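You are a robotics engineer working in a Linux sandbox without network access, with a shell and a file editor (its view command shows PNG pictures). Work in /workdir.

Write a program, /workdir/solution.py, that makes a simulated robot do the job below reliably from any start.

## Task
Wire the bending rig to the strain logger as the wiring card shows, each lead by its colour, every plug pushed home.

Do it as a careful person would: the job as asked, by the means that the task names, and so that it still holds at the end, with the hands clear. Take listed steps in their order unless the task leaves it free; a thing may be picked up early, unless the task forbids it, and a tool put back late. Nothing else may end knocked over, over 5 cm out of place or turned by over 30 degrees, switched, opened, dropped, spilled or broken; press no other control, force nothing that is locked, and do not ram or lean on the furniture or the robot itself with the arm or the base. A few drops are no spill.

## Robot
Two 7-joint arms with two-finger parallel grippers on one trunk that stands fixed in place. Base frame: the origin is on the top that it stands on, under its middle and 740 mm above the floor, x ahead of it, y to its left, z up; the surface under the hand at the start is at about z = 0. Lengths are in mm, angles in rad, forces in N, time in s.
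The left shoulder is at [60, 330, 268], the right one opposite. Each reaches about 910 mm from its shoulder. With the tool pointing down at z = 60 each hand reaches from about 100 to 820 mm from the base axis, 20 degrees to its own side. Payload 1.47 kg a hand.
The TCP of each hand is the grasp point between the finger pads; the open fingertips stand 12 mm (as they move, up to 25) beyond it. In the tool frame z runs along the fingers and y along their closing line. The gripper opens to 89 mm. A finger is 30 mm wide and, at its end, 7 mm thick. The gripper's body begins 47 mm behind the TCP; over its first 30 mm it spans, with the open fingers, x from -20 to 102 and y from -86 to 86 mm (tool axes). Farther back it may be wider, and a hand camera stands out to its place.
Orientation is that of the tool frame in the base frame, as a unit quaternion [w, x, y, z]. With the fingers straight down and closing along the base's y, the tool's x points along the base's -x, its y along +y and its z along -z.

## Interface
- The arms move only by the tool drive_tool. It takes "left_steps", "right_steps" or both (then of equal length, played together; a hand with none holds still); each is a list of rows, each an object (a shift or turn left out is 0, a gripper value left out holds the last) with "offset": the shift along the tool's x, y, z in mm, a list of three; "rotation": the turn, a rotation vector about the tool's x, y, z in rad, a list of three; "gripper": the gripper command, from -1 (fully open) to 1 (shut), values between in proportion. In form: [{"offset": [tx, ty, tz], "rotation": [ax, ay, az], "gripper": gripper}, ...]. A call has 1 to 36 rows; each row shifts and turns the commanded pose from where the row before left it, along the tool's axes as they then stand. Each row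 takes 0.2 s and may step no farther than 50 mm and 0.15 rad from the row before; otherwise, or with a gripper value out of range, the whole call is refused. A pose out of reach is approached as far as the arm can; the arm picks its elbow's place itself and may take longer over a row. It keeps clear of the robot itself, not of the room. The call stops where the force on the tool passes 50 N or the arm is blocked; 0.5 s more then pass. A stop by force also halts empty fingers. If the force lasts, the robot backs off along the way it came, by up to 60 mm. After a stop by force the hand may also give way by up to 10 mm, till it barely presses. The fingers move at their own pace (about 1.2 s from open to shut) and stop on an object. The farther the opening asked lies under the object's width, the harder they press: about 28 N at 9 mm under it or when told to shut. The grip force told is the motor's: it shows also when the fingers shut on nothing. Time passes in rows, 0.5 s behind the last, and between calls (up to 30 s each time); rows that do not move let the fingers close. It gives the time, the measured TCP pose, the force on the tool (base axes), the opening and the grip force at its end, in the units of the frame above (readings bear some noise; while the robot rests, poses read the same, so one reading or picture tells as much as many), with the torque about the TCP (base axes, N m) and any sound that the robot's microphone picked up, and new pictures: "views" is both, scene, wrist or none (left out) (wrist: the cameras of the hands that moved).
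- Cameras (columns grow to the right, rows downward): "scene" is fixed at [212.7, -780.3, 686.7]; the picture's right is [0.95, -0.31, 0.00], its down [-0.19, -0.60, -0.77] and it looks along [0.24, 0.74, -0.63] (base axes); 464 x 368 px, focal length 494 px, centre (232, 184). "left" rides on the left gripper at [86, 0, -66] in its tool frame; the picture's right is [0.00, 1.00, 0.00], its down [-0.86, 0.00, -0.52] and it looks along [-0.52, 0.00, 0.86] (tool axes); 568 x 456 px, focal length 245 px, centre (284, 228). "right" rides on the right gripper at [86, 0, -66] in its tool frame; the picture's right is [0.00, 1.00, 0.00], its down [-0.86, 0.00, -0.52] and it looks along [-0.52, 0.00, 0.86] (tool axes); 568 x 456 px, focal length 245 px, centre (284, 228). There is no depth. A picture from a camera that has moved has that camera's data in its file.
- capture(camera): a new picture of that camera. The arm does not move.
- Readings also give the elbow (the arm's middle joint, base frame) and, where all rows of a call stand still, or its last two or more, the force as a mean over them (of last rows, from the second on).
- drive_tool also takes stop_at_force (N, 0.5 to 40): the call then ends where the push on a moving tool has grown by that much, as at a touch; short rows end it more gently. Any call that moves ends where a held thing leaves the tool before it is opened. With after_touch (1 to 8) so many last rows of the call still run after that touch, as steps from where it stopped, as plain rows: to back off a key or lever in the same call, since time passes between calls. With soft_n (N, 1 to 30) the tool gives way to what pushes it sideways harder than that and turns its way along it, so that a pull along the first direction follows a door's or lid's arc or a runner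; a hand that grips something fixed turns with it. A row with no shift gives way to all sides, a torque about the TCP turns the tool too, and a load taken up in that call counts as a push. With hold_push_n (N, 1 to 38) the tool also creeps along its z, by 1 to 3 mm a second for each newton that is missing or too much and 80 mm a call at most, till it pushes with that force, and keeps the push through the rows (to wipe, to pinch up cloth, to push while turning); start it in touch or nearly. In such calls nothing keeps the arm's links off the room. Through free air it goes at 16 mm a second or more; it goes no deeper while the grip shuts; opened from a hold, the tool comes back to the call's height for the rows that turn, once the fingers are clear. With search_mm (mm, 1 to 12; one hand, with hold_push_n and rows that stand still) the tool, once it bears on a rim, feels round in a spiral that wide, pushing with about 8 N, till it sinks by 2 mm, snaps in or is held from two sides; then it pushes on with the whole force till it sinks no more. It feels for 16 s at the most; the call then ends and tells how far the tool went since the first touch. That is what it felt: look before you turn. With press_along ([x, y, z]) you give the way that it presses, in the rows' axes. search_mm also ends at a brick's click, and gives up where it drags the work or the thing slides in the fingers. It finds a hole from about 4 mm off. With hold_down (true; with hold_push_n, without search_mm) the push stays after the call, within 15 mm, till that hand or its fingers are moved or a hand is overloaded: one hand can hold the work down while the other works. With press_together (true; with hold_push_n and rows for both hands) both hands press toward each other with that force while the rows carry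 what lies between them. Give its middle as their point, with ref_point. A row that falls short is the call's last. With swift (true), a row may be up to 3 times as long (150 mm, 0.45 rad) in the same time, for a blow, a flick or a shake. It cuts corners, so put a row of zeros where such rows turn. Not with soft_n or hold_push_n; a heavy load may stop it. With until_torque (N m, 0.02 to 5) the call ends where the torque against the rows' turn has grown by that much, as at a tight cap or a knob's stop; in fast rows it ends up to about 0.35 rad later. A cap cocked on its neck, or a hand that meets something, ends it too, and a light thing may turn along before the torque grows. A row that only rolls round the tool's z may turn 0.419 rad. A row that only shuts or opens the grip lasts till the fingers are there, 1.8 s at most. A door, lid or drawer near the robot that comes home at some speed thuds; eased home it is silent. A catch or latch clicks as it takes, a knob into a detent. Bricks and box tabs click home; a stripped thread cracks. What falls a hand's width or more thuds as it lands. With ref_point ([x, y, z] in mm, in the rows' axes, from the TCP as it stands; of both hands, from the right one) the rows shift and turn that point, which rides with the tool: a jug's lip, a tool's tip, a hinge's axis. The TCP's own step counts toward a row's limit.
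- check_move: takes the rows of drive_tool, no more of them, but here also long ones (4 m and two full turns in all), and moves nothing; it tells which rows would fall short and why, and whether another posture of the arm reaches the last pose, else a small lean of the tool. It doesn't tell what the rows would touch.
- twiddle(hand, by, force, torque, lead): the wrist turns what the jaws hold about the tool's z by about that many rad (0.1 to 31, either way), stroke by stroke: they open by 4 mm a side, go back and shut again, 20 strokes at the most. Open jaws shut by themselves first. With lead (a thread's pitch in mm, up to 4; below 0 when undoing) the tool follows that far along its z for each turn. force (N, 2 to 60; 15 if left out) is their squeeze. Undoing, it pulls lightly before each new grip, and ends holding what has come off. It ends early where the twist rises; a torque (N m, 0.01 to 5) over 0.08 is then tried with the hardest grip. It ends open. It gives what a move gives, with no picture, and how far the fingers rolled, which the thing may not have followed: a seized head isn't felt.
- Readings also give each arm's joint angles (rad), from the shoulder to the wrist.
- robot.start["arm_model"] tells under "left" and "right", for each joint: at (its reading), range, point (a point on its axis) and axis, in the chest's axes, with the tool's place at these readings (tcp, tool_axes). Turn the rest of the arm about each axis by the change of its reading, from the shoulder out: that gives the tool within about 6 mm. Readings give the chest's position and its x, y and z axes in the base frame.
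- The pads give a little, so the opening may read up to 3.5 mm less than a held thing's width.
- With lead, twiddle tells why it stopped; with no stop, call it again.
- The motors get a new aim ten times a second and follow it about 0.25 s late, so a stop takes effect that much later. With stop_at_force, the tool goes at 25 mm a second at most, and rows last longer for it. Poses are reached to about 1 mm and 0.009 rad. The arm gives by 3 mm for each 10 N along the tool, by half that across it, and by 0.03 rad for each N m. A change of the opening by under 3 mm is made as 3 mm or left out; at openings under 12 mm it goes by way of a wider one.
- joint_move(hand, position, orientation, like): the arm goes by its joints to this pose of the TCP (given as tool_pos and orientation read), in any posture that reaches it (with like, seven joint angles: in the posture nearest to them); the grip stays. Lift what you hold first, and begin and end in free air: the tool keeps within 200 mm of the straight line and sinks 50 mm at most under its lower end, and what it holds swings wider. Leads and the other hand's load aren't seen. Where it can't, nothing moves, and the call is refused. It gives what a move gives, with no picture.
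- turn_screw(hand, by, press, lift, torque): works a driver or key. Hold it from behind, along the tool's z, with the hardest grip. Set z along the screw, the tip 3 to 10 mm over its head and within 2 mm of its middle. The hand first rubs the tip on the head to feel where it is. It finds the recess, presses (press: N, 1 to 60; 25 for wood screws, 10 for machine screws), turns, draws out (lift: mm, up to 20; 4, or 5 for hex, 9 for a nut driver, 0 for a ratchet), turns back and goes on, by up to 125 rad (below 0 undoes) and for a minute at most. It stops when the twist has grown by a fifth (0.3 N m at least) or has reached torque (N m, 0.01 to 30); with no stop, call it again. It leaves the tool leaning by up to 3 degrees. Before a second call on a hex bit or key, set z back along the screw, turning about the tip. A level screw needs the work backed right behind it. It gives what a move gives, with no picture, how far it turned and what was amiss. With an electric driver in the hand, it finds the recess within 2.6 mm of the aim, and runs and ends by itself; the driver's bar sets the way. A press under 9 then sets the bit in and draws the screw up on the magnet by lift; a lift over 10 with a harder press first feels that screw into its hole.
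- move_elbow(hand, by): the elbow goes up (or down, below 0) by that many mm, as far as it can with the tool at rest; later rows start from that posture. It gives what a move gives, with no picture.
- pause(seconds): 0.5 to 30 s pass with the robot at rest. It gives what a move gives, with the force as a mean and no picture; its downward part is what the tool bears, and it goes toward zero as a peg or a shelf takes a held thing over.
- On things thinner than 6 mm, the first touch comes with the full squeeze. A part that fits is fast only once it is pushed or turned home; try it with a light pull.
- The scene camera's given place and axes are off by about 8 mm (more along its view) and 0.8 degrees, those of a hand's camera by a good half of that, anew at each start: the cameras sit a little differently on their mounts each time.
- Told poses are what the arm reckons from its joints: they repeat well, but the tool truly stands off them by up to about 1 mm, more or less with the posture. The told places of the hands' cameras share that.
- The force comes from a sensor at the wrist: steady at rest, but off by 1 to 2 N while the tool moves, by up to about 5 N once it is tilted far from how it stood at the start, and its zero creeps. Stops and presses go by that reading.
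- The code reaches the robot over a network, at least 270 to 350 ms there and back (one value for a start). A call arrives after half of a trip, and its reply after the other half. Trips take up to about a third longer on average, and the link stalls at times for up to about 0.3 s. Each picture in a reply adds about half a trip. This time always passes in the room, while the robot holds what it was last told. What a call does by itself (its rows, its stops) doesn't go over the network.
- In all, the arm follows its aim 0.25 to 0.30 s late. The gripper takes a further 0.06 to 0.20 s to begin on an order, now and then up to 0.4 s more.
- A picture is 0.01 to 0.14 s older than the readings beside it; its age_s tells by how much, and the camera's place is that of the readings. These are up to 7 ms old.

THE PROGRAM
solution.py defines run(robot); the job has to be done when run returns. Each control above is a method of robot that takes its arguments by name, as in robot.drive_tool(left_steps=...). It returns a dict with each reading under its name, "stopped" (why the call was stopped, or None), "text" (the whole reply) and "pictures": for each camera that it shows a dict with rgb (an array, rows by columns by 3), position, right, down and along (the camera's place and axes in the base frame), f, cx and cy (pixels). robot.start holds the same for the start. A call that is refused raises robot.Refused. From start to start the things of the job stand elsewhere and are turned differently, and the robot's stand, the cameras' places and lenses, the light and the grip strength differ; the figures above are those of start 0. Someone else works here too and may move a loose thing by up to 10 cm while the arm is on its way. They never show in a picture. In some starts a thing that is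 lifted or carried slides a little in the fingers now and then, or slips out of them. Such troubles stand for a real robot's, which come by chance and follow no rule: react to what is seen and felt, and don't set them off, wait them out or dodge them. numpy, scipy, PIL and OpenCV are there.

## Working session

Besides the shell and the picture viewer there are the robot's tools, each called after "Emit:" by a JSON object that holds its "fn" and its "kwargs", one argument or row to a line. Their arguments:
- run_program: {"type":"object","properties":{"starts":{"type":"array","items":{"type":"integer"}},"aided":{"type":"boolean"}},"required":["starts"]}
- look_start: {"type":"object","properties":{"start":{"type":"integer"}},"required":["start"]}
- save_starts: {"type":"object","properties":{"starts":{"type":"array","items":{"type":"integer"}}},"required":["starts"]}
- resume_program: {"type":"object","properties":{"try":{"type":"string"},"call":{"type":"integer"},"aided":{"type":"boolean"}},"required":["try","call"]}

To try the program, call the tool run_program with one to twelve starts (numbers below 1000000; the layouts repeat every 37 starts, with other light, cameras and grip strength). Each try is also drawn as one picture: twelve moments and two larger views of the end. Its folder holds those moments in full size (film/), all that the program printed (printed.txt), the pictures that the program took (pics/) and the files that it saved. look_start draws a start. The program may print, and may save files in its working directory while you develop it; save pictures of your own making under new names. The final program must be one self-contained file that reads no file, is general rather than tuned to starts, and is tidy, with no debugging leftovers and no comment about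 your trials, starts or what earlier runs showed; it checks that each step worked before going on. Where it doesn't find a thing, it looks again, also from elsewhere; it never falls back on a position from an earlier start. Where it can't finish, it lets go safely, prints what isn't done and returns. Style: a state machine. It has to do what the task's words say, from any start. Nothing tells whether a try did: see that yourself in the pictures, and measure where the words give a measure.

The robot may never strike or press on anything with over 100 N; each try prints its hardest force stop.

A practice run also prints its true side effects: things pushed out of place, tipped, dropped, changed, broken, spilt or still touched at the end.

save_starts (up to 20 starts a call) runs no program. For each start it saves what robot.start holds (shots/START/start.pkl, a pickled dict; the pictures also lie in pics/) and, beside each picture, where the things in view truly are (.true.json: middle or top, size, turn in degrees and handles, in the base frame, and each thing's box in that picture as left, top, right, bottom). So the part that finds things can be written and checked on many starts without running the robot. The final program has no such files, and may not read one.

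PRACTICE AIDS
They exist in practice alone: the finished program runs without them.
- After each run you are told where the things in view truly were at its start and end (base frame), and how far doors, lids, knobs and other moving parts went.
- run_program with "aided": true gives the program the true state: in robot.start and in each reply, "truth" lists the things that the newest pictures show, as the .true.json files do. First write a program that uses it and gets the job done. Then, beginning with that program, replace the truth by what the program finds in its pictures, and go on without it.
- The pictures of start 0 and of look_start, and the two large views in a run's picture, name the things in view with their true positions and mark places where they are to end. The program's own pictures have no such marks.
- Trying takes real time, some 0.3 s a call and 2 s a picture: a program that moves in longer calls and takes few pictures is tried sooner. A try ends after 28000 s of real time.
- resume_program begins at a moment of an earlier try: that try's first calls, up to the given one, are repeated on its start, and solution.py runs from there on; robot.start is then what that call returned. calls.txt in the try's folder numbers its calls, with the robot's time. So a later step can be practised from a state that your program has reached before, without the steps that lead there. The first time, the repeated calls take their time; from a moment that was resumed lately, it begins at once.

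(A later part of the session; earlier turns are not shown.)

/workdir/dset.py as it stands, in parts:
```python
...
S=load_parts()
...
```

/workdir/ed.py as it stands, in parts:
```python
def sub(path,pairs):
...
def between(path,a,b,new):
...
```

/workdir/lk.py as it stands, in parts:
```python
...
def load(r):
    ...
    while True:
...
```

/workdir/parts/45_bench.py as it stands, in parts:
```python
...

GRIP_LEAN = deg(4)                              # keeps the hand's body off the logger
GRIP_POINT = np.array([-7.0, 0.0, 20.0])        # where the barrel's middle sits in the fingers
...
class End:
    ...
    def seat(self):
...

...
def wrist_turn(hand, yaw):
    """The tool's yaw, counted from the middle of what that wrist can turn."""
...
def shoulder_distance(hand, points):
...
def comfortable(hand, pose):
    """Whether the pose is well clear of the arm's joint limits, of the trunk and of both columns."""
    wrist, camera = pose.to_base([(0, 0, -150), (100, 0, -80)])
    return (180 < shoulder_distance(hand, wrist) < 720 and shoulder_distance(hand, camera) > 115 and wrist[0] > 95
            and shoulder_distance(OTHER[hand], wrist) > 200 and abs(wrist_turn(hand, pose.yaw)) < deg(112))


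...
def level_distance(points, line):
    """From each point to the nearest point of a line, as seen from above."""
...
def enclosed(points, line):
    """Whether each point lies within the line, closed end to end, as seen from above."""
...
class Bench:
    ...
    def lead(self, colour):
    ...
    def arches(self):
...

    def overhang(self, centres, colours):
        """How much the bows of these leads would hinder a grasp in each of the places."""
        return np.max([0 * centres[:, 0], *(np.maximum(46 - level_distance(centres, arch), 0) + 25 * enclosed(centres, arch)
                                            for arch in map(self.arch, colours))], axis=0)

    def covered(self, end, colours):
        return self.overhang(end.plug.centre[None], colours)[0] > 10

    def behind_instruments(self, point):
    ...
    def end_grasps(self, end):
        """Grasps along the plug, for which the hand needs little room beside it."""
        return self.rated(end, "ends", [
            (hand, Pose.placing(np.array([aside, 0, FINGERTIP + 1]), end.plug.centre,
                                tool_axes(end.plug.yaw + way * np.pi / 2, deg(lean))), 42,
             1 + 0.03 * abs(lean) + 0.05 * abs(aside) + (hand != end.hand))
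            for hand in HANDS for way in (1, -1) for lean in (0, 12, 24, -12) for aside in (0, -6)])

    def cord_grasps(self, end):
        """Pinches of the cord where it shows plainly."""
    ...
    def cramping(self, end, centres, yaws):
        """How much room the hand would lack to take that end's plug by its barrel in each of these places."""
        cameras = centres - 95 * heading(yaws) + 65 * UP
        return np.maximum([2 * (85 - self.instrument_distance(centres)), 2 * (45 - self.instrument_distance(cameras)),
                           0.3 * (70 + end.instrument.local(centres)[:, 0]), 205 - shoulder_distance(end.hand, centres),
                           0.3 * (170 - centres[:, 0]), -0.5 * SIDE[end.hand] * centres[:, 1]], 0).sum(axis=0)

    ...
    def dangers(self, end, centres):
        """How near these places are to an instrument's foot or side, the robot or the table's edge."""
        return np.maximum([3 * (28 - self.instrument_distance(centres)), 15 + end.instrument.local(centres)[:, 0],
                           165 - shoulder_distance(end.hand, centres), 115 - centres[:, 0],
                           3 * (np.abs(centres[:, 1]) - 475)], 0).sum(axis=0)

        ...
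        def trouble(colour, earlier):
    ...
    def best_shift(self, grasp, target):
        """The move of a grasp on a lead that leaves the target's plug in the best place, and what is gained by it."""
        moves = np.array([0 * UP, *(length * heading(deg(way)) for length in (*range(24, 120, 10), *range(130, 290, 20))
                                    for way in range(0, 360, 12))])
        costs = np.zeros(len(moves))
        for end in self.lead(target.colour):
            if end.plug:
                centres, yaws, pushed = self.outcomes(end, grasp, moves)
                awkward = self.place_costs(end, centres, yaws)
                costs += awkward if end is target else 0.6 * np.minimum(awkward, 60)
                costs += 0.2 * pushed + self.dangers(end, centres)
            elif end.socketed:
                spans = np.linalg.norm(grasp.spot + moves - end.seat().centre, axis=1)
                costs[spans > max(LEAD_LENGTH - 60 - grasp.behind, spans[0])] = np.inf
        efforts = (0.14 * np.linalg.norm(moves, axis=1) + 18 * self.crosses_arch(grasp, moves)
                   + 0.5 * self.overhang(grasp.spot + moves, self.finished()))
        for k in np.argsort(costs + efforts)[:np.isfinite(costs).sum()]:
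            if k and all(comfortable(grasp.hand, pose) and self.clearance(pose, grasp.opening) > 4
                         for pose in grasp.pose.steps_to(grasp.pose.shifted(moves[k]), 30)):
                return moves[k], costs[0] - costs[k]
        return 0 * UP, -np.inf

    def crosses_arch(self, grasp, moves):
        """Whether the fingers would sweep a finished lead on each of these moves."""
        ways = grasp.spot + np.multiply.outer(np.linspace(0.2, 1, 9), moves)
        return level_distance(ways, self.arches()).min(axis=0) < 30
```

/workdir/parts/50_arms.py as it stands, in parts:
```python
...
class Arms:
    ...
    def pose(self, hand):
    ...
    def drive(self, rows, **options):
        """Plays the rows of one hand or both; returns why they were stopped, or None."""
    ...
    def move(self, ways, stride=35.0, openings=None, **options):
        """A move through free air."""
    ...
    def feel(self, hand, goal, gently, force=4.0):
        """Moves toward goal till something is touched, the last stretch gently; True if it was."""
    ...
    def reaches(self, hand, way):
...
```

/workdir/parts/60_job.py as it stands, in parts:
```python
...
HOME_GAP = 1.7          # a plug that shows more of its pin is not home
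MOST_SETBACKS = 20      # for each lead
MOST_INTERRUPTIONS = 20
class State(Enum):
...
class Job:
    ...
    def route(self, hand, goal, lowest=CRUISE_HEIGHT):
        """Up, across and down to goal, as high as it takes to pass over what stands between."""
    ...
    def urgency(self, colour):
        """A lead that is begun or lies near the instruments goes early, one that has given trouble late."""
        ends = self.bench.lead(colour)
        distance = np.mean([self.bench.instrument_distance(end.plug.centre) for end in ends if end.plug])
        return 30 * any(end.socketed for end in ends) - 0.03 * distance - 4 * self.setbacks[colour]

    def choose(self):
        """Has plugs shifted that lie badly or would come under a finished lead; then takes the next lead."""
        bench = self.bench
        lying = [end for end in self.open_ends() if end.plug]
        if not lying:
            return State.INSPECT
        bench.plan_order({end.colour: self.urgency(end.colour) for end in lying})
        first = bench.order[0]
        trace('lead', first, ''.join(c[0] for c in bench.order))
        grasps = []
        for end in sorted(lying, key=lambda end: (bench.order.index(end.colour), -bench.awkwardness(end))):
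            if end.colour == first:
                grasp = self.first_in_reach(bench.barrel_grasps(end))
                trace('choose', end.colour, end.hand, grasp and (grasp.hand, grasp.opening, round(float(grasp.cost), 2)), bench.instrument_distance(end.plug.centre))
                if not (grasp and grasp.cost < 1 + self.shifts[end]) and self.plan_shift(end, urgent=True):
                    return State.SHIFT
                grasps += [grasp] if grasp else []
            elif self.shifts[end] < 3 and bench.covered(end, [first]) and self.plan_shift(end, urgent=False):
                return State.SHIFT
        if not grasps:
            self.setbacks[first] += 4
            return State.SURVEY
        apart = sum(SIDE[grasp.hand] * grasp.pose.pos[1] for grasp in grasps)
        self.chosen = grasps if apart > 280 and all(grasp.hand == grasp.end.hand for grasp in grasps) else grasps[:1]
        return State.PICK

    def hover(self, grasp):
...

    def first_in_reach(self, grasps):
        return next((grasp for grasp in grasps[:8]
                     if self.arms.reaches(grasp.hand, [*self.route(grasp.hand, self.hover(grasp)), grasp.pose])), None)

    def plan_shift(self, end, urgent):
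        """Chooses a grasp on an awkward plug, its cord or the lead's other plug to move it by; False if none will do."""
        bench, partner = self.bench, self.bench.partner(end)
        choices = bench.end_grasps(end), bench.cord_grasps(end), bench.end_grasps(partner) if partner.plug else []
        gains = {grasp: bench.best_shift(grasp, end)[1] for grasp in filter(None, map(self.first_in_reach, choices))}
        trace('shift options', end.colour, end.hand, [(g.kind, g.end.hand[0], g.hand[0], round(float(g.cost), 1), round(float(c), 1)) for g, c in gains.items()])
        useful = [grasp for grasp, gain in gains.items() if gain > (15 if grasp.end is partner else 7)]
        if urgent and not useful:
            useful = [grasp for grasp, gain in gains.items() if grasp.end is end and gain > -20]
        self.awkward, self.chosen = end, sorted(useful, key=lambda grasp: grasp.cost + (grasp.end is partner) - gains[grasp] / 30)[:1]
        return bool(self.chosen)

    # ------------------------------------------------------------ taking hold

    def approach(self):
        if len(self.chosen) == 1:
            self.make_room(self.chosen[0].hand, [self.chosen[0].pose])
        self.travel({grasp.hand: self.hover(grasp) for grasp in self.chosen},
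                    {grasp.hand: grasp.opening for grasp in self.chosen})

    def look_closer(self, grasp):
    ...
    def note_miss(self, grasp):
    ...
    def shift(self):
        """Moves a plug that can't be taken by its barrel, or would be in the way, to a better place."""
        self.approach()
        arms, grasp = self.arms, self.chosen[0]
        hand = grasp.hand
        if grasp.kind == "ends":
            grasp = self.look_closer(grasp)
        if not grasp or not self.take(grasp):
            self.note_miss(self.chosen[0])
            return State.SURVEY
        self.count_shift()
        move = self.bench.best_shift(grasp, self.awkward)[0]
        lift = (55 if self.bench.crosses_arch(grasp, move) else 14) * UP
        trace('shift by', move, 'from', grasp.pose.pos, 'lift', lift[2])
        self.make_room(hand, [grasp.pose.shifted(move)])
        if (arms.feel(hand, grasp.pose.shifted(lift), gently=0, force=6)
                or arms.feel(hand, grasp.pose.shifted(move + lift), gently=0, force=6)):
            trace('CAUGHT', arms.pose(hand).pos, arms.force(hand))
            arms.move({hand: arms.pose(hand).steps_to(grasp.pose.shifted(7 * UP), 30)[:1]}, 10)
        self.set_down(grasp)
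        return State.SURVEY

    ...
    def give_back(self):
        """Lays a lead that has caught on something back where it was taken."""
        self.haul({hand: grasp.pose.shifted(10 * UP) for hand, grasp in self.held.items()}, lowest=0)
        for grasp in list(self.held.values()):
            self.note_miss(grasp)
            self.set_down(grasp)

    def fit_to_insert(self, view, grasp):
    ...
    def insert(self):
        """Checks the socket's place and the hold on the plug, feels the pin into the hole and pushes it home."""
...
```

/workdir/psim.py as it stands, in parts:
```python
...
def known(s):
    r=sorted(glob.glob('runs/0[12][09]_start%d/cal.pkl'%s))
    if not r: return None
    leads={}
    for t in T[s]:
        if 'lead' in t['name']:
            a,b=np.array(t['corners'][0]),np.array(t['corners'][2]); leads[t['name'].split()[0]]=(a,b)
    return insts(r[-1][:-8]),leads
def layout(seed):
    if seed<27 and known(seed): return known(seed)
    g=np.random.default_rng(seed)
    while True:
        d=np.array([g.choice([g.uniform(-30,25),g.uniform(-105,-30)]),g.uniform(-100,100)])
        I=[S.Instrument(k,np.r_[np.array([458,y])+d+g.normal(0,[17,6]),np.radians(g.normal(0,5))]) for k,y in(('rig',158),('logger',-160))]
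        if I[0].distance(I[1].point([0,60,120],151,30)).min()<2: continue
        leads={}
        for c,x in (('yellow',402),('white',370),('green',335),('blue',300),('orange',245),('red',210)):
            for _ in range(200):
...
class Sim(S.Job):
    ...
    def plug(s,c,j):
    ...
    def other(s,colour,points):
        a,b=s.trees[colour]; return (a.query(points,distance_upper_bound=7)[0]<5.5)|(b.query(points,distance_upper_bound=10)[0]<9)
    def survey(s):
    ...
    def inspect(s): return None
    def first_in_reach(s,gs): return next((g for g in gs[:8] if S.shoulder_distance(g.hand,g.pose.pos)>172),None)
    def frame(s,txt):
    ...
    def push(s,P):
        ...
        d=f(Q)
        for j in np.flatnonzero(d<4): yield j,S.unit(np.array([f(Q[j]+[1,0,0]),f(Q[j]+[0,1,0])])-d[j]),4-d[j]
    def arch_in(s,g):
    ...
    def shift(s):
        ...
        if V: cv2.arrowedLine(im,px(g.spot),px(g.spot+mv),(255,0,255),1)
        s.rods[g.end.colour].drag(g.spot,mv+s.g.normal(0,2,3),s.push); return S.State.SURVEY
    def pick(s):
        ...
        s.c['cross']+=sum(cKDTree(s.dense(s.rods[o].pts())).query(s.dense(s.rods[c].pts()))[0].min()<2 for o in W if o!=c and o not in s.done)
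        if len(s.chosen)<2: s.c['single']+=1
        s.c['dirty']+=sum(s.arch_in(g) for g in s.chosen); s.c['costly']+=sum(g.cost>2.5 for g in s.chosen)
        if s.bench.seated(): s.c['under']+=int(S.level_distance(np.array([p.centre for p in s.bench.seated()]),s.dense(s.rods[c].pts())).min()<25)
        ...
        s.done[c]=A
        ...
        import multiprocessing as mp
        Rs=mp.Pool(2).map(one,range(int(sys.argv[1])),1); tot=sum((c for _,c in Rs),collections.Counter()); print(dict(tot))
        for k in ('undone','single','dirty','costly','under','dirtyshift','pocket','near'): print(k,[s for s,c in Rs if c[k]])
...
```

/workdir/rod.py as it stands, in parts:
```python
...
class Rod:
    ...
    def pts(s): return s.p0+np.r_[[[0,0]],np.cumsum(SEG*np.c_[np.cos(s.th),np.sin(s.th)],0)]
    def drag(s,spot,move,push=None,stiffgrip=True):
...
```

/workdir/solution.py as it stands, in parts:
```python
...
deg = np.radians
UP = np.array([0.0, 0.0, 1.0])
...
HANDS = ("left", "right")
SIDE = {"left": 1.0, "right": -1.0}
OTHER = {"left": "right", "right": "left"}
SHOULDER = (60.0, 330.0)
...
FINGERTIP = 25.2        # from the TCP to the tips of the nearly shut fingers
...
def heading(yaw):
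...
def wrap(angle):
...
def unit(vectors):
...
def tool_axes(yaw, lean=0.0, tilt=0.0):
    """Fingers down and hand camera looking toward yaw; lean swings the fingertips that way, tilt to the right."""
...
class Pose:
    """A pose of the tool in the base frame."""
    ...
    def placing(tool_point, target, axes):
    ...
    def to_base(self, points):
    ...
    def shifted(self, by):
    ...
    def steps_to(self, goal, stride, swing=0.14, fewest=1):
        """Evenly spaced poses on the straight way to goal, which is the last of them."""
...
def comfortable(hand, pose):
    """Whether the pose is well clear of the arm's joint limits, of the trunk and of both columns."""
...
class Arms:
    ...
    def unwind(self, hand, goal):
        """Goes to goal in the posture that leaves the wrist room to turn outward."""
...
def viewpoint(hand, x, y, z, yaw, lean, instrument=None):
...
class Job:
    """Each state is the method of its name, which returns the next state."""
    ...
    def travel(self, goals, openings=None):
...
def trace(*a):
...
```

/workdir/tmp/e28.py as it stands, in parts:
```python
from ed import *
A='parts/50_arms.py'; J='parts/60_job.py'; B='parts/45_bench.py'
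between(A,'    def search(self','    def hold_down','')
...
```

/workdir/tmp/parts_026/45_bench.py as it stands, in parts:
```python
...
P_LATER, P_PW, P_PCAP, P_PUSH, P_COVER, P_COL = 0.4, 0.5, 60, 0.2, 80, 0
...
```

```bash
cd /workdir && cat > tmp/e28b.py <<'EOF'
from ed import *
A='parts/50_arms.py'; J='parts/60_job.py'; B='parts/45_bench.py'
sub(J,[('''                if not (grasp and grasp.cost < 1 + self.shifts[end]) and self.plan_shift(end, urgent=True):
''','''                if self.plan_shift(end, grasp.cost if grasp else NO_GRASP_RISK):
'''),
('''            elif self.shifts[end] < 3 and bench.covered(end, [first]) and self.plan_shift(end, urgent=False):
''','''            elif self.shifts[end] < 3 and bench.covered(end, [first]) and self.plan_shift(end, COVERED_RISK):
'''),
('return 30 * any(end.socketed','return 100 * any(end.socketed'),
('MOST_SETBACKS = 20 ','''NO_GRASP_RISK = 10.0    # in the units of a grasp's cost: of a plug that can't be taken where it lies
COVERED_RISK = 6.0      # and of one that will come under a finished lead
MOST_SETBACKS = 20 '''),
('''            arms.move({hand: arms.pose(hand).steps_to(grasp.pose.shifted(7 * UP), 30)[:1]}, 10)
''','''            self.note_miss(grasp)
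            arms.move({hand: arms.pose(hand).steps_to(grasp.pose.shifted(7 * UP), 30)[:1]}, 10)
''')])
between(J,'    def first_in_reach','    # ------------------------------------------------------------ taking hold','''    def first_in_reach(self, grasps):
        """The best grasp that the arm gets to. Doubtful ones count only once the lead has given trouble."""
        return next((grasp for grasp in grasps[:8] if grasp.cost < 4.5 + self.setbacks[grasp.end.colour]
                     and self.arms.reaches(grasp.hand, [*self.route(grasp.hand, self.hover(grasp)), grasp.pose])), None)

    def plan_shift(self, end, risk):
        """Chooses a grasp on a plug, its cord or the lead's other plug to move it by, if that lessens its risk."""
        bench, partner = self.bench, self.bench.partner(end)
        if risk < 1 + self.shifts[end]:
            return False
        choices = bench.end_grasps(end), bench.cord_grasps(end), bench.end_grasps(partner) if partner.plug else []
        awkwardness, profits = bench.awkwardness(end), {}
        for grasp in filter(None, map(self.first_in_reach, choices)):
            unexplained = max(4 * risk - awkwardness, 0) * (grasp.end is end)
            share = (bench.best_shift(grasp, end)[1] + unexplained - 4) / max(awkwardness, 4 * risk)
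            profits[grasp] = risk * min(share, 1) - (grasp.cost - 1) - (grasp.end is partner) - 0.3 * self.shifts[end]
        trace('shift options', end.colour, end.hand, round(float(awkwardness)), [(g.kind, g.end.hand[0], g.hand[0], round(float(g.cost), 1), round(float(c), 1)) for g, c in profits.items()])
        best = max(profits, key=profits.get, default=None)
        self.awkward, self.chosen = end, [best]
        return bool(best) and profits[best] > -0.5 * self.setbacks[end.colour] * (risk == NO_GRASP_RISK)

''')
sub(B,[('''    def overhang(self, centres, colours):
        """How much the bows of these leads would hinder a grasp in each of the places."""
        return np.max([0 * centres[:, 0], *(np.maximum(46 - level_distance(centres, arch), 0) + 25 * enclosed(centres, arch)
                                            for arch in map(self.arch, colours))], axis=0)
''','''    def overhang(self, centres, colours):
        """How much the bows of these leads would hinder a grasp in each of the places."""
        return np.max([0 * centres[:, 0], *(np.maximum(46 - level_distance(centres, arch), 0) + P_POCKET * enclosed(centres, arch)
                                            for arch in map(self.arch, colours))], axis=0)
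'''),
('''        """How near these places are to an instrument's foot or side, the robot or the table's edge."""''',
 '''        """How near these places are to an instrument's foot or side, the robot, the table's edge or a finished lead."""'''),
('''                           3 * (np.abs(centres[:, 1]) - 475)], 0).sum(axis=0)''',
 '''                           3 * (np.abs(centres[:, 1]) - 475), P_ARCH * (32 - level_distance(centres, self.arches()))], 0).sum(axis=0)'''),
('2 * (85 - self.inst','2 * (P_BOX - self.inst'),('205 - shoulder','P_COL - shoulder'),
('GRIP_LEAN = deg(4) ','P_POCKET, P_ARCH, P_BOX, P_COL = 25, 4, 78, 195\nGRIP_LEAN = deg(4) '),
])
sub('psim.py',[("if S.shoulder_distance(g.hand,g.pose.pos)>172)","if S.shoulder_distance(g.hand,g.pose.pos)>172 and g.cost<4.5+s.setbacks[g.end.colour])"),
("distance_upper_bound=7)[0]<5.5","distance_upper_bound=8)[0]<6.5"),
("        s.rods[g.end.colour].drag(","        if s.arch_in(g): s.note_miss(g); return S.State.SURVEY\n        s.rods[g.end.colour].drag("),
("    if seed<27 and known(seed): return known(seed)\n","    if seed<27 and known(seed): return known(seed)\n    if seed>=1000:\n        I,L=known([13,23][seed%2]); g=np.random.default_rng(seed)\n        return I,{c:(a+(d:=np.r_[0,g.normal(0,12),0]),b+d) for c,(a,b) in L.items()}\n"),
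("map(one,range(int(sys.argv[1])),1)","map(one,[*range(int(sys.argv[1])),*range(1000,1000+int(sys.argv[1])//4)],1)")])
EOF
python3 - <<'EOF'
import sys; sys.path.insert(0,'/workdir'); exec(open('/workdir/tmp/e28b.py').read())
EOF
./build.sh && python3 lint.py solution.py; time python3 psim.py 80
```

```text
undefined {}
unused []
unknown attr set()multiprocessing.pool.RemoteTraceback: 
"""
Traceback (most recent call last):
  File "/workdir/psim.py", line 98, in one
    def one(seed): return Sim(seed).go()
                          ~~~^^^^^^
  File "/workdir/psim.py", line 39, in __init__
    r=R(); r.start={}; super().__init__(r); s.g=np.random.default_rng(seed); I,leads=layout(seed); b=s.bench; s.I=I; s.seed=seed
                                                                                     ~~~~~~^^^^^^
  File "/workdir/psim.py", line 21, in layout
    I,L=known([13,23][seed%2]); g=np.random.default_rng(seed)
    ^^^
TypeError: cannot unpack non-iterable NoneType object
"""

The above exception was the direct cause of the following exception:

Traceback (most recent call last):
  File "/workdir/psim.py", line 108, in <module>
    Rs=mp.Pool(2).map(one,[*range(int(sys.argv[1])),*range(1000,1000+int(sys.argv[1])//4)],1); tot=sum((c for _,c in Rs),collections.Counter()); print(dict(tot))
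TypeError: cannot unpack non-iterable NoneType object

real	5m36.056s
user	10m50.995s
sys	0m6.862s
```

```bash
cd /workdir && ls runs/*/cal.pkl | sed 's/runs.//; s/.cal.pkl//' | tr '\n' ' '; python3 - <<'EOF'
import pickle
T=pickle.load(open('/workdir/tmp/layouts.pkl','rb')); print(sorted(T)); print([t['name'] for t in T[23]])
EOF
grep -n "def insts" -A8 dset.py
```

```text
010_start1 010_start12 010_start13 010_start16 010_start19 010_start2 010_start24 010_start26 010_start3 010_start5 010_start6 010_start7 012_start0 012_start1 012_start12 012_start5 019_start0 019_start1 019_start12 019_start2 019_start3 019_start4 019_start5 019_start6 019_start7 019_start8 020_start10 020_start11 020_start13 020_start14 020_start2 020_start3 020_start4 020_start6 020_start7 020_start9 026_start0 026_start1 026_start12 026_start13 026_start15 026_start16 026_start23 026_start3 026_start5 026_start8 027_start13 027_start17 027_start18 027_start19 027_start20 027_start21 027_start22 027_start23 027_start24 027_start5 [0, 1, 2, 3, 4, 5, 6, 7, 8, 9, 10, 11, 12, 13, 14, 15, 16, 17, 18, 19, 20, 21, 22, 23, 24, 25, 26]
['green lead', 'green plug', 'green plug', 'red lead', 'red plug', 'yellow lead', 'yellow plug', 'yellow plug', 'blue lead', 'blue plug', 'blue plug', 'white lead', 'white plug', 'white plug', 'orange lead', 'orange plug']
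39:def insts(run):
40-    pl=pickle.load(open(run+'/cal.pkl','rb'))[1]
41-    return [S.Instrument('rig',pl['left']),S.Instrument('logger',pl['right'])]
42-RUNS=['/workdir/runs/010_start%d'%i for i in (1,2,3,5,6,7,12,13,16,19,24,26)]
43-np.set_printoptions(precision=1,suppress=True,linewidth=200)
```

```bash
cd /workdir && sed -i "s/runs\/0\[12\]\[09\]_start%d/runs\/0[12][079]_start%d/" psim.py && sed -i "s/\[\*range(int(sys.argv\[1\])),\*range(1000,1000+int(sys.argv\[1\])\/\/4)\]/[*range(int(sys.argv[1])),*range(1000,1000+int(sys.argv[2]))]/" psim.py && time python3 psim.py 70 24
```

```text
{'shift': 593, 'ends': 516, 'late': 411, 'cross': np.int64(275), 'cord': 77, 'pocket': 2, 'dirtyshift': 5, 'near': 5, 'single': 9, 'under': 1, 'costly': np.int64(2)}
undone []
single [60, 1002, 1004, 1008, 1012, 1020, 1022]
dirty []
costly [1006, 1010]
under [1002]
dirtyshift [43, 1006]
pocket [19, 28]
near [43, 47, 65, 1008, 1016]
many [(1004, 14), (1006, 18), (1020, 14)]
real	6m8.080s
user	11m53.478s
sys	0m6.978s
```

```bash
cd /workdir && T=1 L=20 python3 psim.py v 1002 | tail -42
```

```text
lead yellow ybwgor
choose yellow left None 35.5
shift options yellow left 130 [('ends', 'l', 'l', 1.0, 8.8), ('ends', 'r', 'r', 1.4, 3.9)]
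lead blue bwgyor
choose blue right None 144.1
shift options blue right 65 [('cord', 'r', 'r', 3.8, 0.6), ('ends', 'l', 'l', 1.4, 6.9)]
lead blue bwgyor
choose blue right ('right', 23, 1.87) 144.5
choose blue left ('left', 26, 0.0) 79.4
lead white wgyor
choose white left None 49.5
shift options white left 63 [('ends', 'l', 'l', 1.0, 9.4), ('cord', 'l', 'l', 2.6, 6.7), ('ends', 'r', 'r', 1.4, 1.0)]
lead white wgyor
choose white right ('right', 23, 0.1) 99.2
choose white left ('left', 26, 0.0) 87.6
lead green gyor
choose green right None 133.3
shift options green right 12 [('ends', 'r', 'r', 1.0, 9.0), ('cord', 'r', 'r', 2.6, 4.4), ('ends', 'l', 'l', 1.0, -2.0)]
lead green gyor
choose green left ('left', 26, 0.0) 94.4
choose green right ('right', 26, 0.0) 108.9
lead yellow yor
choose yellow right None 24.8
shift options yellow right 139 [('cord', 'r', 'r', 4.1, -1.1), ('ends', 'l', 'l', 1.0, -1.0)]
choose yellow left ('left', 26, 0.0) 206.9
lead orange or
choose orange right None 211.4
shift options orange right 186 [('cord', 'r', 'r', 2.5, 3.7), ('ends', 'l', 'l', 1.0, 3.2)]
lead orange or
choose orange right None 165.2
shift options orange right 72 [('cord', 'r', 'r', 2.6, -3.5), ('ends', 'l', 'l', 1.0, -1.4)]
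choose orange left ('left', 26, 0.0) 166.7
lead red r
choose red right None 261.0
shift options red right 202 [('cord', 'r', 'r', 2.2, 5.6), ('ends', 'l', 'r', 2.4, 5.6)]
lead red r
choose red right ('right', 23, 0.21) 243.3
choose red left ('left', 26, 0.0) 127.8
(1002, Counter({'cross': np.int64(7), 'shift': 6, 'ends': 5, 'late': 4, 'single': 2, 'under': 1, 'cord': 1}))
```

View /workdir/tmp/m.png

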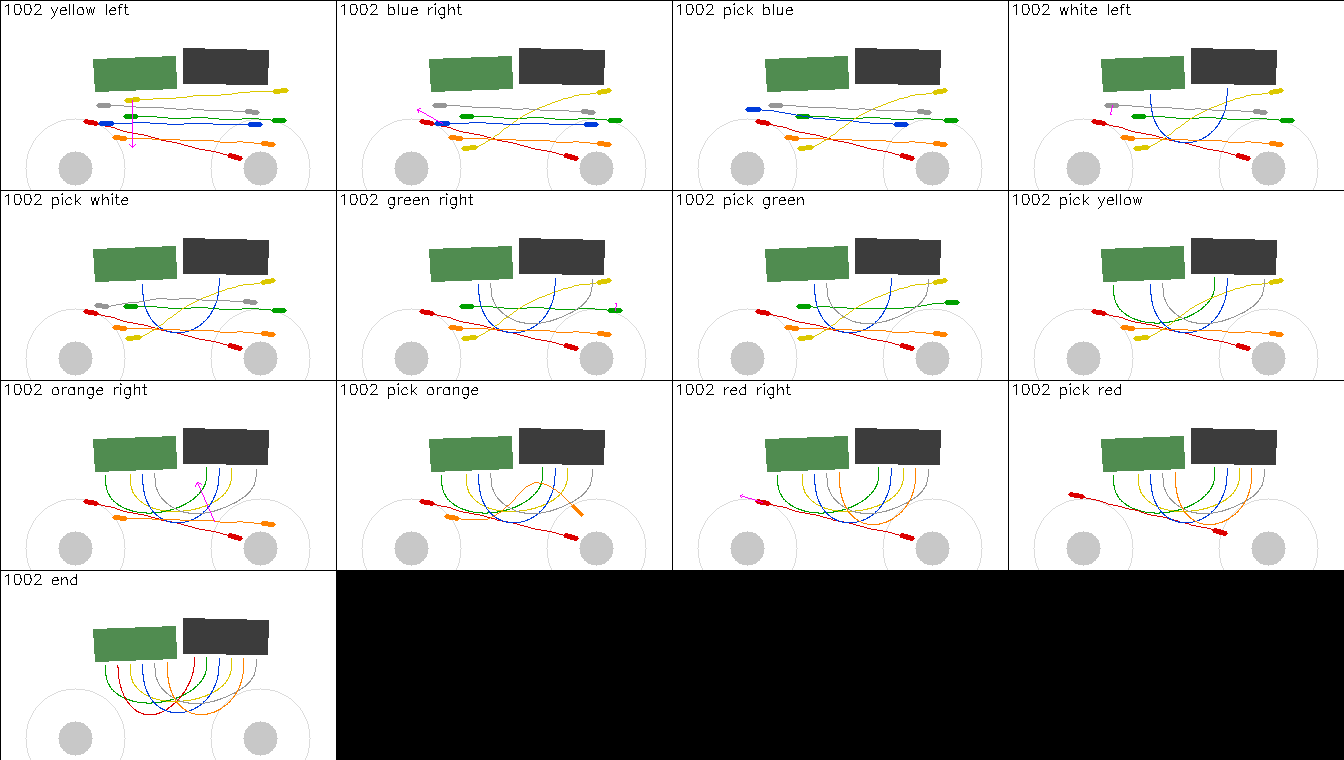

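```bash
cd /workdir && cat parts/dev_reach.py; cat mkexp.py; cat rod.py
```

```text
def run(robot):
    arms=Arms(robot)
    def P(x,y,z,yaw,lean): return Pose(np.array([x,y,z],float),tool_axes(deg(yaw),deg(lean)))
    for h in HANDS: arms.move(h,[P(340,SIDE[h]*230,250,0,0)],opening=24)
    seen=set()
    for h in HANDS:
        s=SIDE[h]
        for yaw in (90,0):
            print(h,'yaw',yaw)
            for x in (130,160,190,220,250):
                line=''
                for y in (-150,0,100,170,220,270,330,390,450,500):
                    g=P(x,s*y,26,s*yaw,4)
                    rows=arms.rows(h,[g.at_height(150),g],500,1.5)
                    r=robot.check_move(**{h+'_steps':rows}); t=r['text']
                    ok='every row is in reach' in t
                    line+=' .' if ok else ' X'
                    key=''.join(c for c in t if c.isalpha())[:200]
                    if key not in seen: seen.add(key); trace(h,x,y,yaw,{k:v for k,v in r.items()})
                print(x,line)
import sys
src=''.join(open('parts/'+f).read() for f in ('10_geometry.py','20_view.py','30_plugs.py','45_bench.py','50_arms.py'))
open('solution.py','w').write(src+'\nMODE=%r\n'%sys.argv[2]+open(sys.argv[1]).read()+open('parts/dev_rec.py').read())
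# quasi-static elastic rod on a table (planner tests only)
import numpy as np
N=28; SEG=20.4   # nodes 0..N, plug middles at nodes 1 and N-1
class Rod:
    EI=7e5
    def __init__(s,a,b,rng=None):   # a,b plug middles
        u=(b-a)[:2]; t=np.arctan2(u[1],u[0]); s.th=np.full(N,t)
        if rng is not None: s.th[3:-3]+=0.07*np.sin(np.arange(N-6)*rng.uniform(.5,1.1)+rng.uniform(0,6))
        s.rest=np.diff(s.th); s.p0=np.zeros(2); P=s.pts(); s.p0=(a+b)[:2]/2-(P[1]+P[-2])/2
    def pts(s): return s.p0+np.r_[[[0,0]],np.cumsum(SEG*np.c_[np.cos(s.th),np.sin(s.th)],0)]
    def drag(s,spot,move,push=None,stiffgrip=True):
        k=int(np.argmin(np.linalg.norm(s.pts()-spot[:2],axis=1))); n=int(np.linalg.norm(move)/8)+1
        w=np.full(N+1,SEG); w[[1,N-1]]*=9; w[max(k-2,0):k+3]*=.05
        K=np.full(N-1,s.EI/SEG); K[[0,-1]]*=100
        D=np.zeros((N-1,N+2)); D[:,2:]=np.diff(np.eye(N),axis=0); start=s.pts()[k].copy()
        for i in range(n):
            P=s.pts(); J=np.zeros((N+1,2,N+2)); J[:,0,0]=J[:,1,1]=1
            J[:,:,2:]=np.tril(np.ones((N+1,N)),-1)[:,None,:]*SEG*np.array([-np.sin(s.th),np.cos(s.th)])
            A=D.T@(K[:,None]*D); b=-D.T@(K*(np.diff(s.th)-s.rest)); g=start+move[:2]*(i+1)/n-P[k]
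            A+=1e5*J[k].T@J[k]; b+=1e5*J[k].T@g; A[2+min(k,N-1),2+min(k,N-1)]+=1e8
            if push:
                for j,nrm,d in push(P):
                    r=nrm@J[j]; A+=200*np.outer(r,r); b+=200*r*d
            sp=np.full(N+1,4.); J2=J.reshape(-1,N+2)
            for _ in range(7):
                x=np.linalg.solve(A+J2.T@(np.repeat(w/sp,2)[:,None]*J2),b); sp=np.linalg.norm(J@x,axis=1)+.03
            s.p0=s.p0+x[:2]; s.th=s.th+x[2:]
if __name__=='__main__':
    import pickle
    Dd=pickle.load(open('tmp/shifts_020.pkl','rb'))+pickle.load(open('tmp/shifts_019.pkl','rb'))
    for EI in (1e4,3e4,1e5,3e5,1e6,3e6):
        Rod.EI=EI; E=[]
        for run,k,col,kind,p0,p1,B,A in Dd:
            if np.linalg.norm(B[0]-B[1])<515: continue
            r=Rod(B[0],B[1],np.random.default_rng(1)); q=r.pts(); r.drag(p0,p1-p0); P=r.pts()
            E+=[np.linalg.norm(P[j]-q[j]-(a-b)[:2]) for j,a,b in zip((1,-2),A,B)]
        print(EI,len(E),np.percentile(E,[50,80,90,100]).round(1))
```

```bash
cd /workdir && cat > tmp/x_lean.py <<'EOF'

def run(robot):
    job=Job(robot); arms=job.arms
    for hand in HANDS:
        if arms.readings[hand + "_joint angles"][6] > 0: arms.unwind(hand, viewpoint(hand, 330, 220, 320, 0, 0))
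    job.travel({h:viewpoint(h,300,300,250,90,0) for h in HANDS},dict.fromkeys(HANDS,42))
    seen=set(); h='right'; s=SIDE[h]
    for lean in (24,36):
      for b,yaw in ((0,180),(20,180),(-30,180),(-30,150),(-60,120),(-60,170),(0,140),(40,195)):
        line=''
        for r in (90,100,110,120,135,150):
            c=np.array([60,s*330,7])+r*heading(s*deg(b)); g=Pose.placing(np.array([4,0,FINGERTIP+1]),c,tool_axes(s*deg(yaw),deg(lean)))
            rows=arms.rows({h:[*job.route(h,g.shifted(70*UP)),g]},500,1.5)[h]
            t=robot.check_move(right_steps=rows)['text']; ok='would fall short' not in t
            line+=(' .' if ok else ' X')+('c' if comfortable(h,g) else ' ')
            key=''.join(c for c in t if c.isalpha())[:90]
            if key not in seen: seen.add(key); print(b,yaw,r,t[:200])
        print(lean,b,yaw,line)
EOF
cat parts/[0-9]*.py tmp/x_lean.py parts/dev_rec.py > solution.py
```

```text
(no output)
```

Emit:
{"fn": "run_program", "kwargs": {
  "starts": [13],
  "aided": true
}}

```text
start 13: the program ran to its end; ended at 36 s after 97 calls; force stops 0; side effects: none; picture: runs/028_start13/film.png
truly, at the start (base frame, mm): green lead middle [237.0, -133.0, 3.0]; green plug middle [243.0, 132.0, 7.0], turned -1.0 degrees; green plug middle [232.0, -398.0, 7.0], turned -2.0 degrees; red lead middle [148.0, 38.0, 5.0]; red plug middle [224.0, 292.0, 7.0], turned -17.0 degrees; yellow lead middle [318.0, -154.0, 3.0]; yellow plug middle [301.0, 111.0, 7.0], turned -176.0 degrees; yellow plug middle [337.0, -418.0, 7.0], turned 4.0 degrees; blue lead middle [217.0, -47.0, 3.0]; blue plug middle [220.0, 217.0, 7.0], turned -3.0 degrees; blue plug middle [213.0, -312.0, 7.0], turned 179.0 degrees; white lead middle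 [272.0, -22.0, 3.0]; white plug middle [283.0, 243.0, 7.0], turned 178.0 degrees; white plug middle [260.0, -286.0, 7.0], turned 178.0 degrees; orange lead middle [168.0, -107.0, 5.0]; orange plug middle [166.0, 158.0, 7.0], turned 0.0 degrees
truly, at the end (base frame, mm): green lead middle [237.0, -133.0, 3.0]; green plug middle [243.0, 132.0, 7.0], turned -1.0 degrees; green plug middle [232.0, -398.0, 7.0], turned -2.0 degrees; red lead middle [148.0, 38.0, 5.0]; red plug middle [224.0, 292.0, 7.0], turned -17.0 degrees; red plug middle [107.0, -219.0, 7.0], turned -177.0 degrees; yellow lead middle [318.0, -154.0, 3.0]; yellow plug middle [301.0, 111.0, 7.0], turned -176.0 degrees; yellow plug middle [337.0, -418.0, 7.0], turned 4.0 degrees; blue lead middle [217.0, -47.0, 3.0]; blue plug middle [220.0, 217.0, 7.0], turned -3.0 degrees; blue plug middle [213.0, -312.0, 7.0], turned 179.0 degrees; white lead middle [272.0, -22.0, 3.0]; white plug middle [283.0, 243.0, 7.0], turned 178.0 degrees; white plug middle [260.0, -286.0, 7.0], turned 178.0 degrees; orange lead middle [168.0, -107.0, 5.0]
0 180 90 right hand would fall short: row 4, 5 (row 4: the arm would meet the robot's body; short by 7.0 mm and 0.0 rad; no clear posture reaches the last pose from here)
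0 180 100 every row is in reach
24 0 180  X  .  .  .c .c .c
20 180 100 right hand would fall short: row 4, 5 (row 4: the arm would meet the robot's body; short by 7.0 mm and 0.0 rad; another posture of the arm reaches the last pose)
24 20 180  X  X  .  .c .c .c
24 -30 180  X  X  X  .c .c .c
24 -30 150  X  .  .  .c .c .c
24 -60 120  X  .  .  .c .c .c
24 -60 170  X  X  .  .  .c .c
24 0 140  X  X  X  .  .c .c
24 40 195  X  X  .  .c .c .c
36 0 180  Xc .c .c .c .c .c
36 20 180  Xc Xc .c .c .c .c
36 -30 180  Xc Xc .c .c .c .c
36 -30 150  Xc .c .c .c .c .c
36 -60 120  Xc .c .c .c .c .c
36 -60 170  X  Xc .c .c .c .c
36 0 140  X  Xc Xc .c .c .c
36 40 195  Xc Xc .c .c .c .c
```

```bash
cd /workdir && cat > tmp/e28c.py <<'EOF'
from ed import *
A='parts/50_arms.py'; J='parts/60_job.py'; B='parts/45_bench.py'
sub(B,[('''            for hand in HANDS for way in (1, -1) for lean in (0, 12, 24, -12) for aside in (0, -6)])''',
'''            for hand in HANDS for way in (1, -1) for lean, aside in (*itertools.product((0, 12, 24, -12), (0, -6)), (34, 4))])'''),
('''    wrist, camera = pose.to_base([(0, 0, -150), (100, 0, -80)])
    return (180 < shoulder_distance(hand, wrist) < 720 and shoulder_distance(hand, camera) > 115 and wrist[0] > 95
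            and shoulder_distance(OTHER[hand], wrist) > 200 and abs(wrist_turn(hand, pose.yaw)) < deg(112))
''','''    points = pose.to_base([(0, 0, -150), (100, 0, -80), (0, 0, FINGERTIP)])
    wrist, camera, tips = shoulder_distance(hand, points)
    return (180 < wrist < 720 and camera > 115 and tips > 95 and points[0, 0] > 95
            and shoulder_distance(OTHER[hand], points[0]) > 200 and abs(wrist_turn(hand, pose.yaw)) < deg(112))


def detours(grasp, moves):
    """The stages of each move of a grasp: along a straight line, but bent round that arm's column."""
    stages = np.multiply.outer(np.linspace(0, 1, 9), moves)
    outward = grasp.spot + stages - [SHOULDER[0], SIDE[grasp.hand] * SHOULDER[1], 0]
    distances = np.linalg.norm(outward, axis=-1, keepdims=True)
    least = np.minimum(np.linspace(distances[0], distances[-1], 9), 195)
    return (stages + np.maximum(least - distances, 0) * unit(outward))[1:]
'''),
('''                         for pose in grasp.pose.steps_to(grasp.pose.shifted(moves[k]), 30)):''',
 '''                         for pose in map(grasp.pose.shifted, detours(grasp, moves[k]))):'''),
('''        ways = grasp.spot + np.multiply.outer(np.linspace(0.2, 1, 9), moves)
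        return level_distance(ways, self.arches()).min(axis=0) < 30''','''        return level_distance(grasp.spot + detours(grasp, moves)[1:], self.arches()).min(axis=0) < 30'''),
('''    def covered(self, end, colours):
        return self.overhang(end.plug.centre[None], colours)[0] > 10
''','''    def covered(self, end, colour):
        """Whether that lead's bow would hinder taking this end's plug, or shifting it if it lies badly."""
        centres = end.plug.centre[None]
        room = 36 + min(self.cramping(end, centres, end.plug.yaw)[0], P_ROOM)
        return level_distance(centres, self.arch(colour))[0] < room or enclosed(centres, self.arch(colour))[0]
'''),
('P_POCKET, P_ARCH, P_BOX, P_COL = 25, 4, 78, 195','P_POCKET, P_ARCH, P_BOX, P_COL, P_ROOM = 25, 4, 78, 195, 50'),
])
sub(J,[('bench.covered(end, [first])','bench.covered(end, first)'),
('''        if (arms.feel(hand, grasp.pose.shifted(lift), gently=0, force=6)
                or arms.feel(hand, grasp.pose.shifted(move + lift), gently=0, force=6)):
''','''        way = [grasp.pose.shifted(stage + lift) for stage in (0, *detours(grasp, move))]
        if arms.drive(arms.rows({hand: way}, 5), stop_at_force=6):
'''),
])
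sub('rod.py',[("push=None,stiffgrip=True):","push=None,turn=0):"),("n=int(np.linalg.norm(move)/8)+1","n=int(np.linalg.norm(move)/8+abs(turn)*12)+1"),
("A[2+min(k,N-1),2+min(k,N-1)]+=1e8\n","""A[2+min(k,N-1),2+min(k,N-1)]+=1e8; b[2+min(k,N-1)]+=1e8*turn/n
            if s.pin: j,q=s.pin; A+=1e5*J[j].T@J[j]; b+=1e5*J[j].T@(q-P[j]); A[2+j,2+j]+=1e8
"""),("    EI=7e5\n","    EI=7e5; pin=None\n")])
sub('psim.py',[("S.shoulder_distance(g.hand,g.pose.pos)>172 and ",""),
("        if len(s.chosen)<2: s.c['single']+=1\n","""        if len(s.chosen)<2 and not s.rods[c].pin:
            s.c['single']+=1; g=s.chosen[0]; e=g.end; s.c['dirty']+=s.arch_in(g); r=s.rods[c]
            r.drag(e.plug.centre,e.seat().centre-e.plug.centre,s.push,S.wrap(e.seat().yaw-e.plug.yaw)); j=1 if e.hand=='left' else 27; r.pin=j,r.pts()[j]
            e.socketed=e.home=True; e.plug=None; return S.State.SURVEY
"""),
("for j in np.flatnonzero(d<4)","for j in np.flatnonzero((d<4)&(d>-30))")])
EOF
python3 - <<'EOF'
import sys; sys.path.insert(0,'/workdir'); exec(open('/workdir/tmp/e28c.py').read())
EOF
./build.sh && python3 lint.py solution.py; time python3 psim.py 70 24
```

```text
undefined {}
unused []
unknown attr set()
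{'shift': 612, 'ends': 577, 'late': 400, 'cross': np.int64(280), 'cord': 35, 'near': 7, 'costly': np.int64(3), 'single': 1, 'under': 1, 'dirtyshift': 2, 'pocket': 2}
undone []
single [1004]
dirty []
costly [1002, 1006, 1010]
under [1004]
dirtyshift [1006]
pocket [1008, 1020]
near [47, 60, 1008, 1010, 1014, 1018, 1020]
many [(60, 14), (1004, 17), (1006, 16)]
real	6m57.030s
user	13m21.219s
sys	0m5.078s
```

```bash
cd /workdir && cp solution.py tmp/sol_029.py && cp -r parts tmp/parts_029
```

```text
(no output)
```

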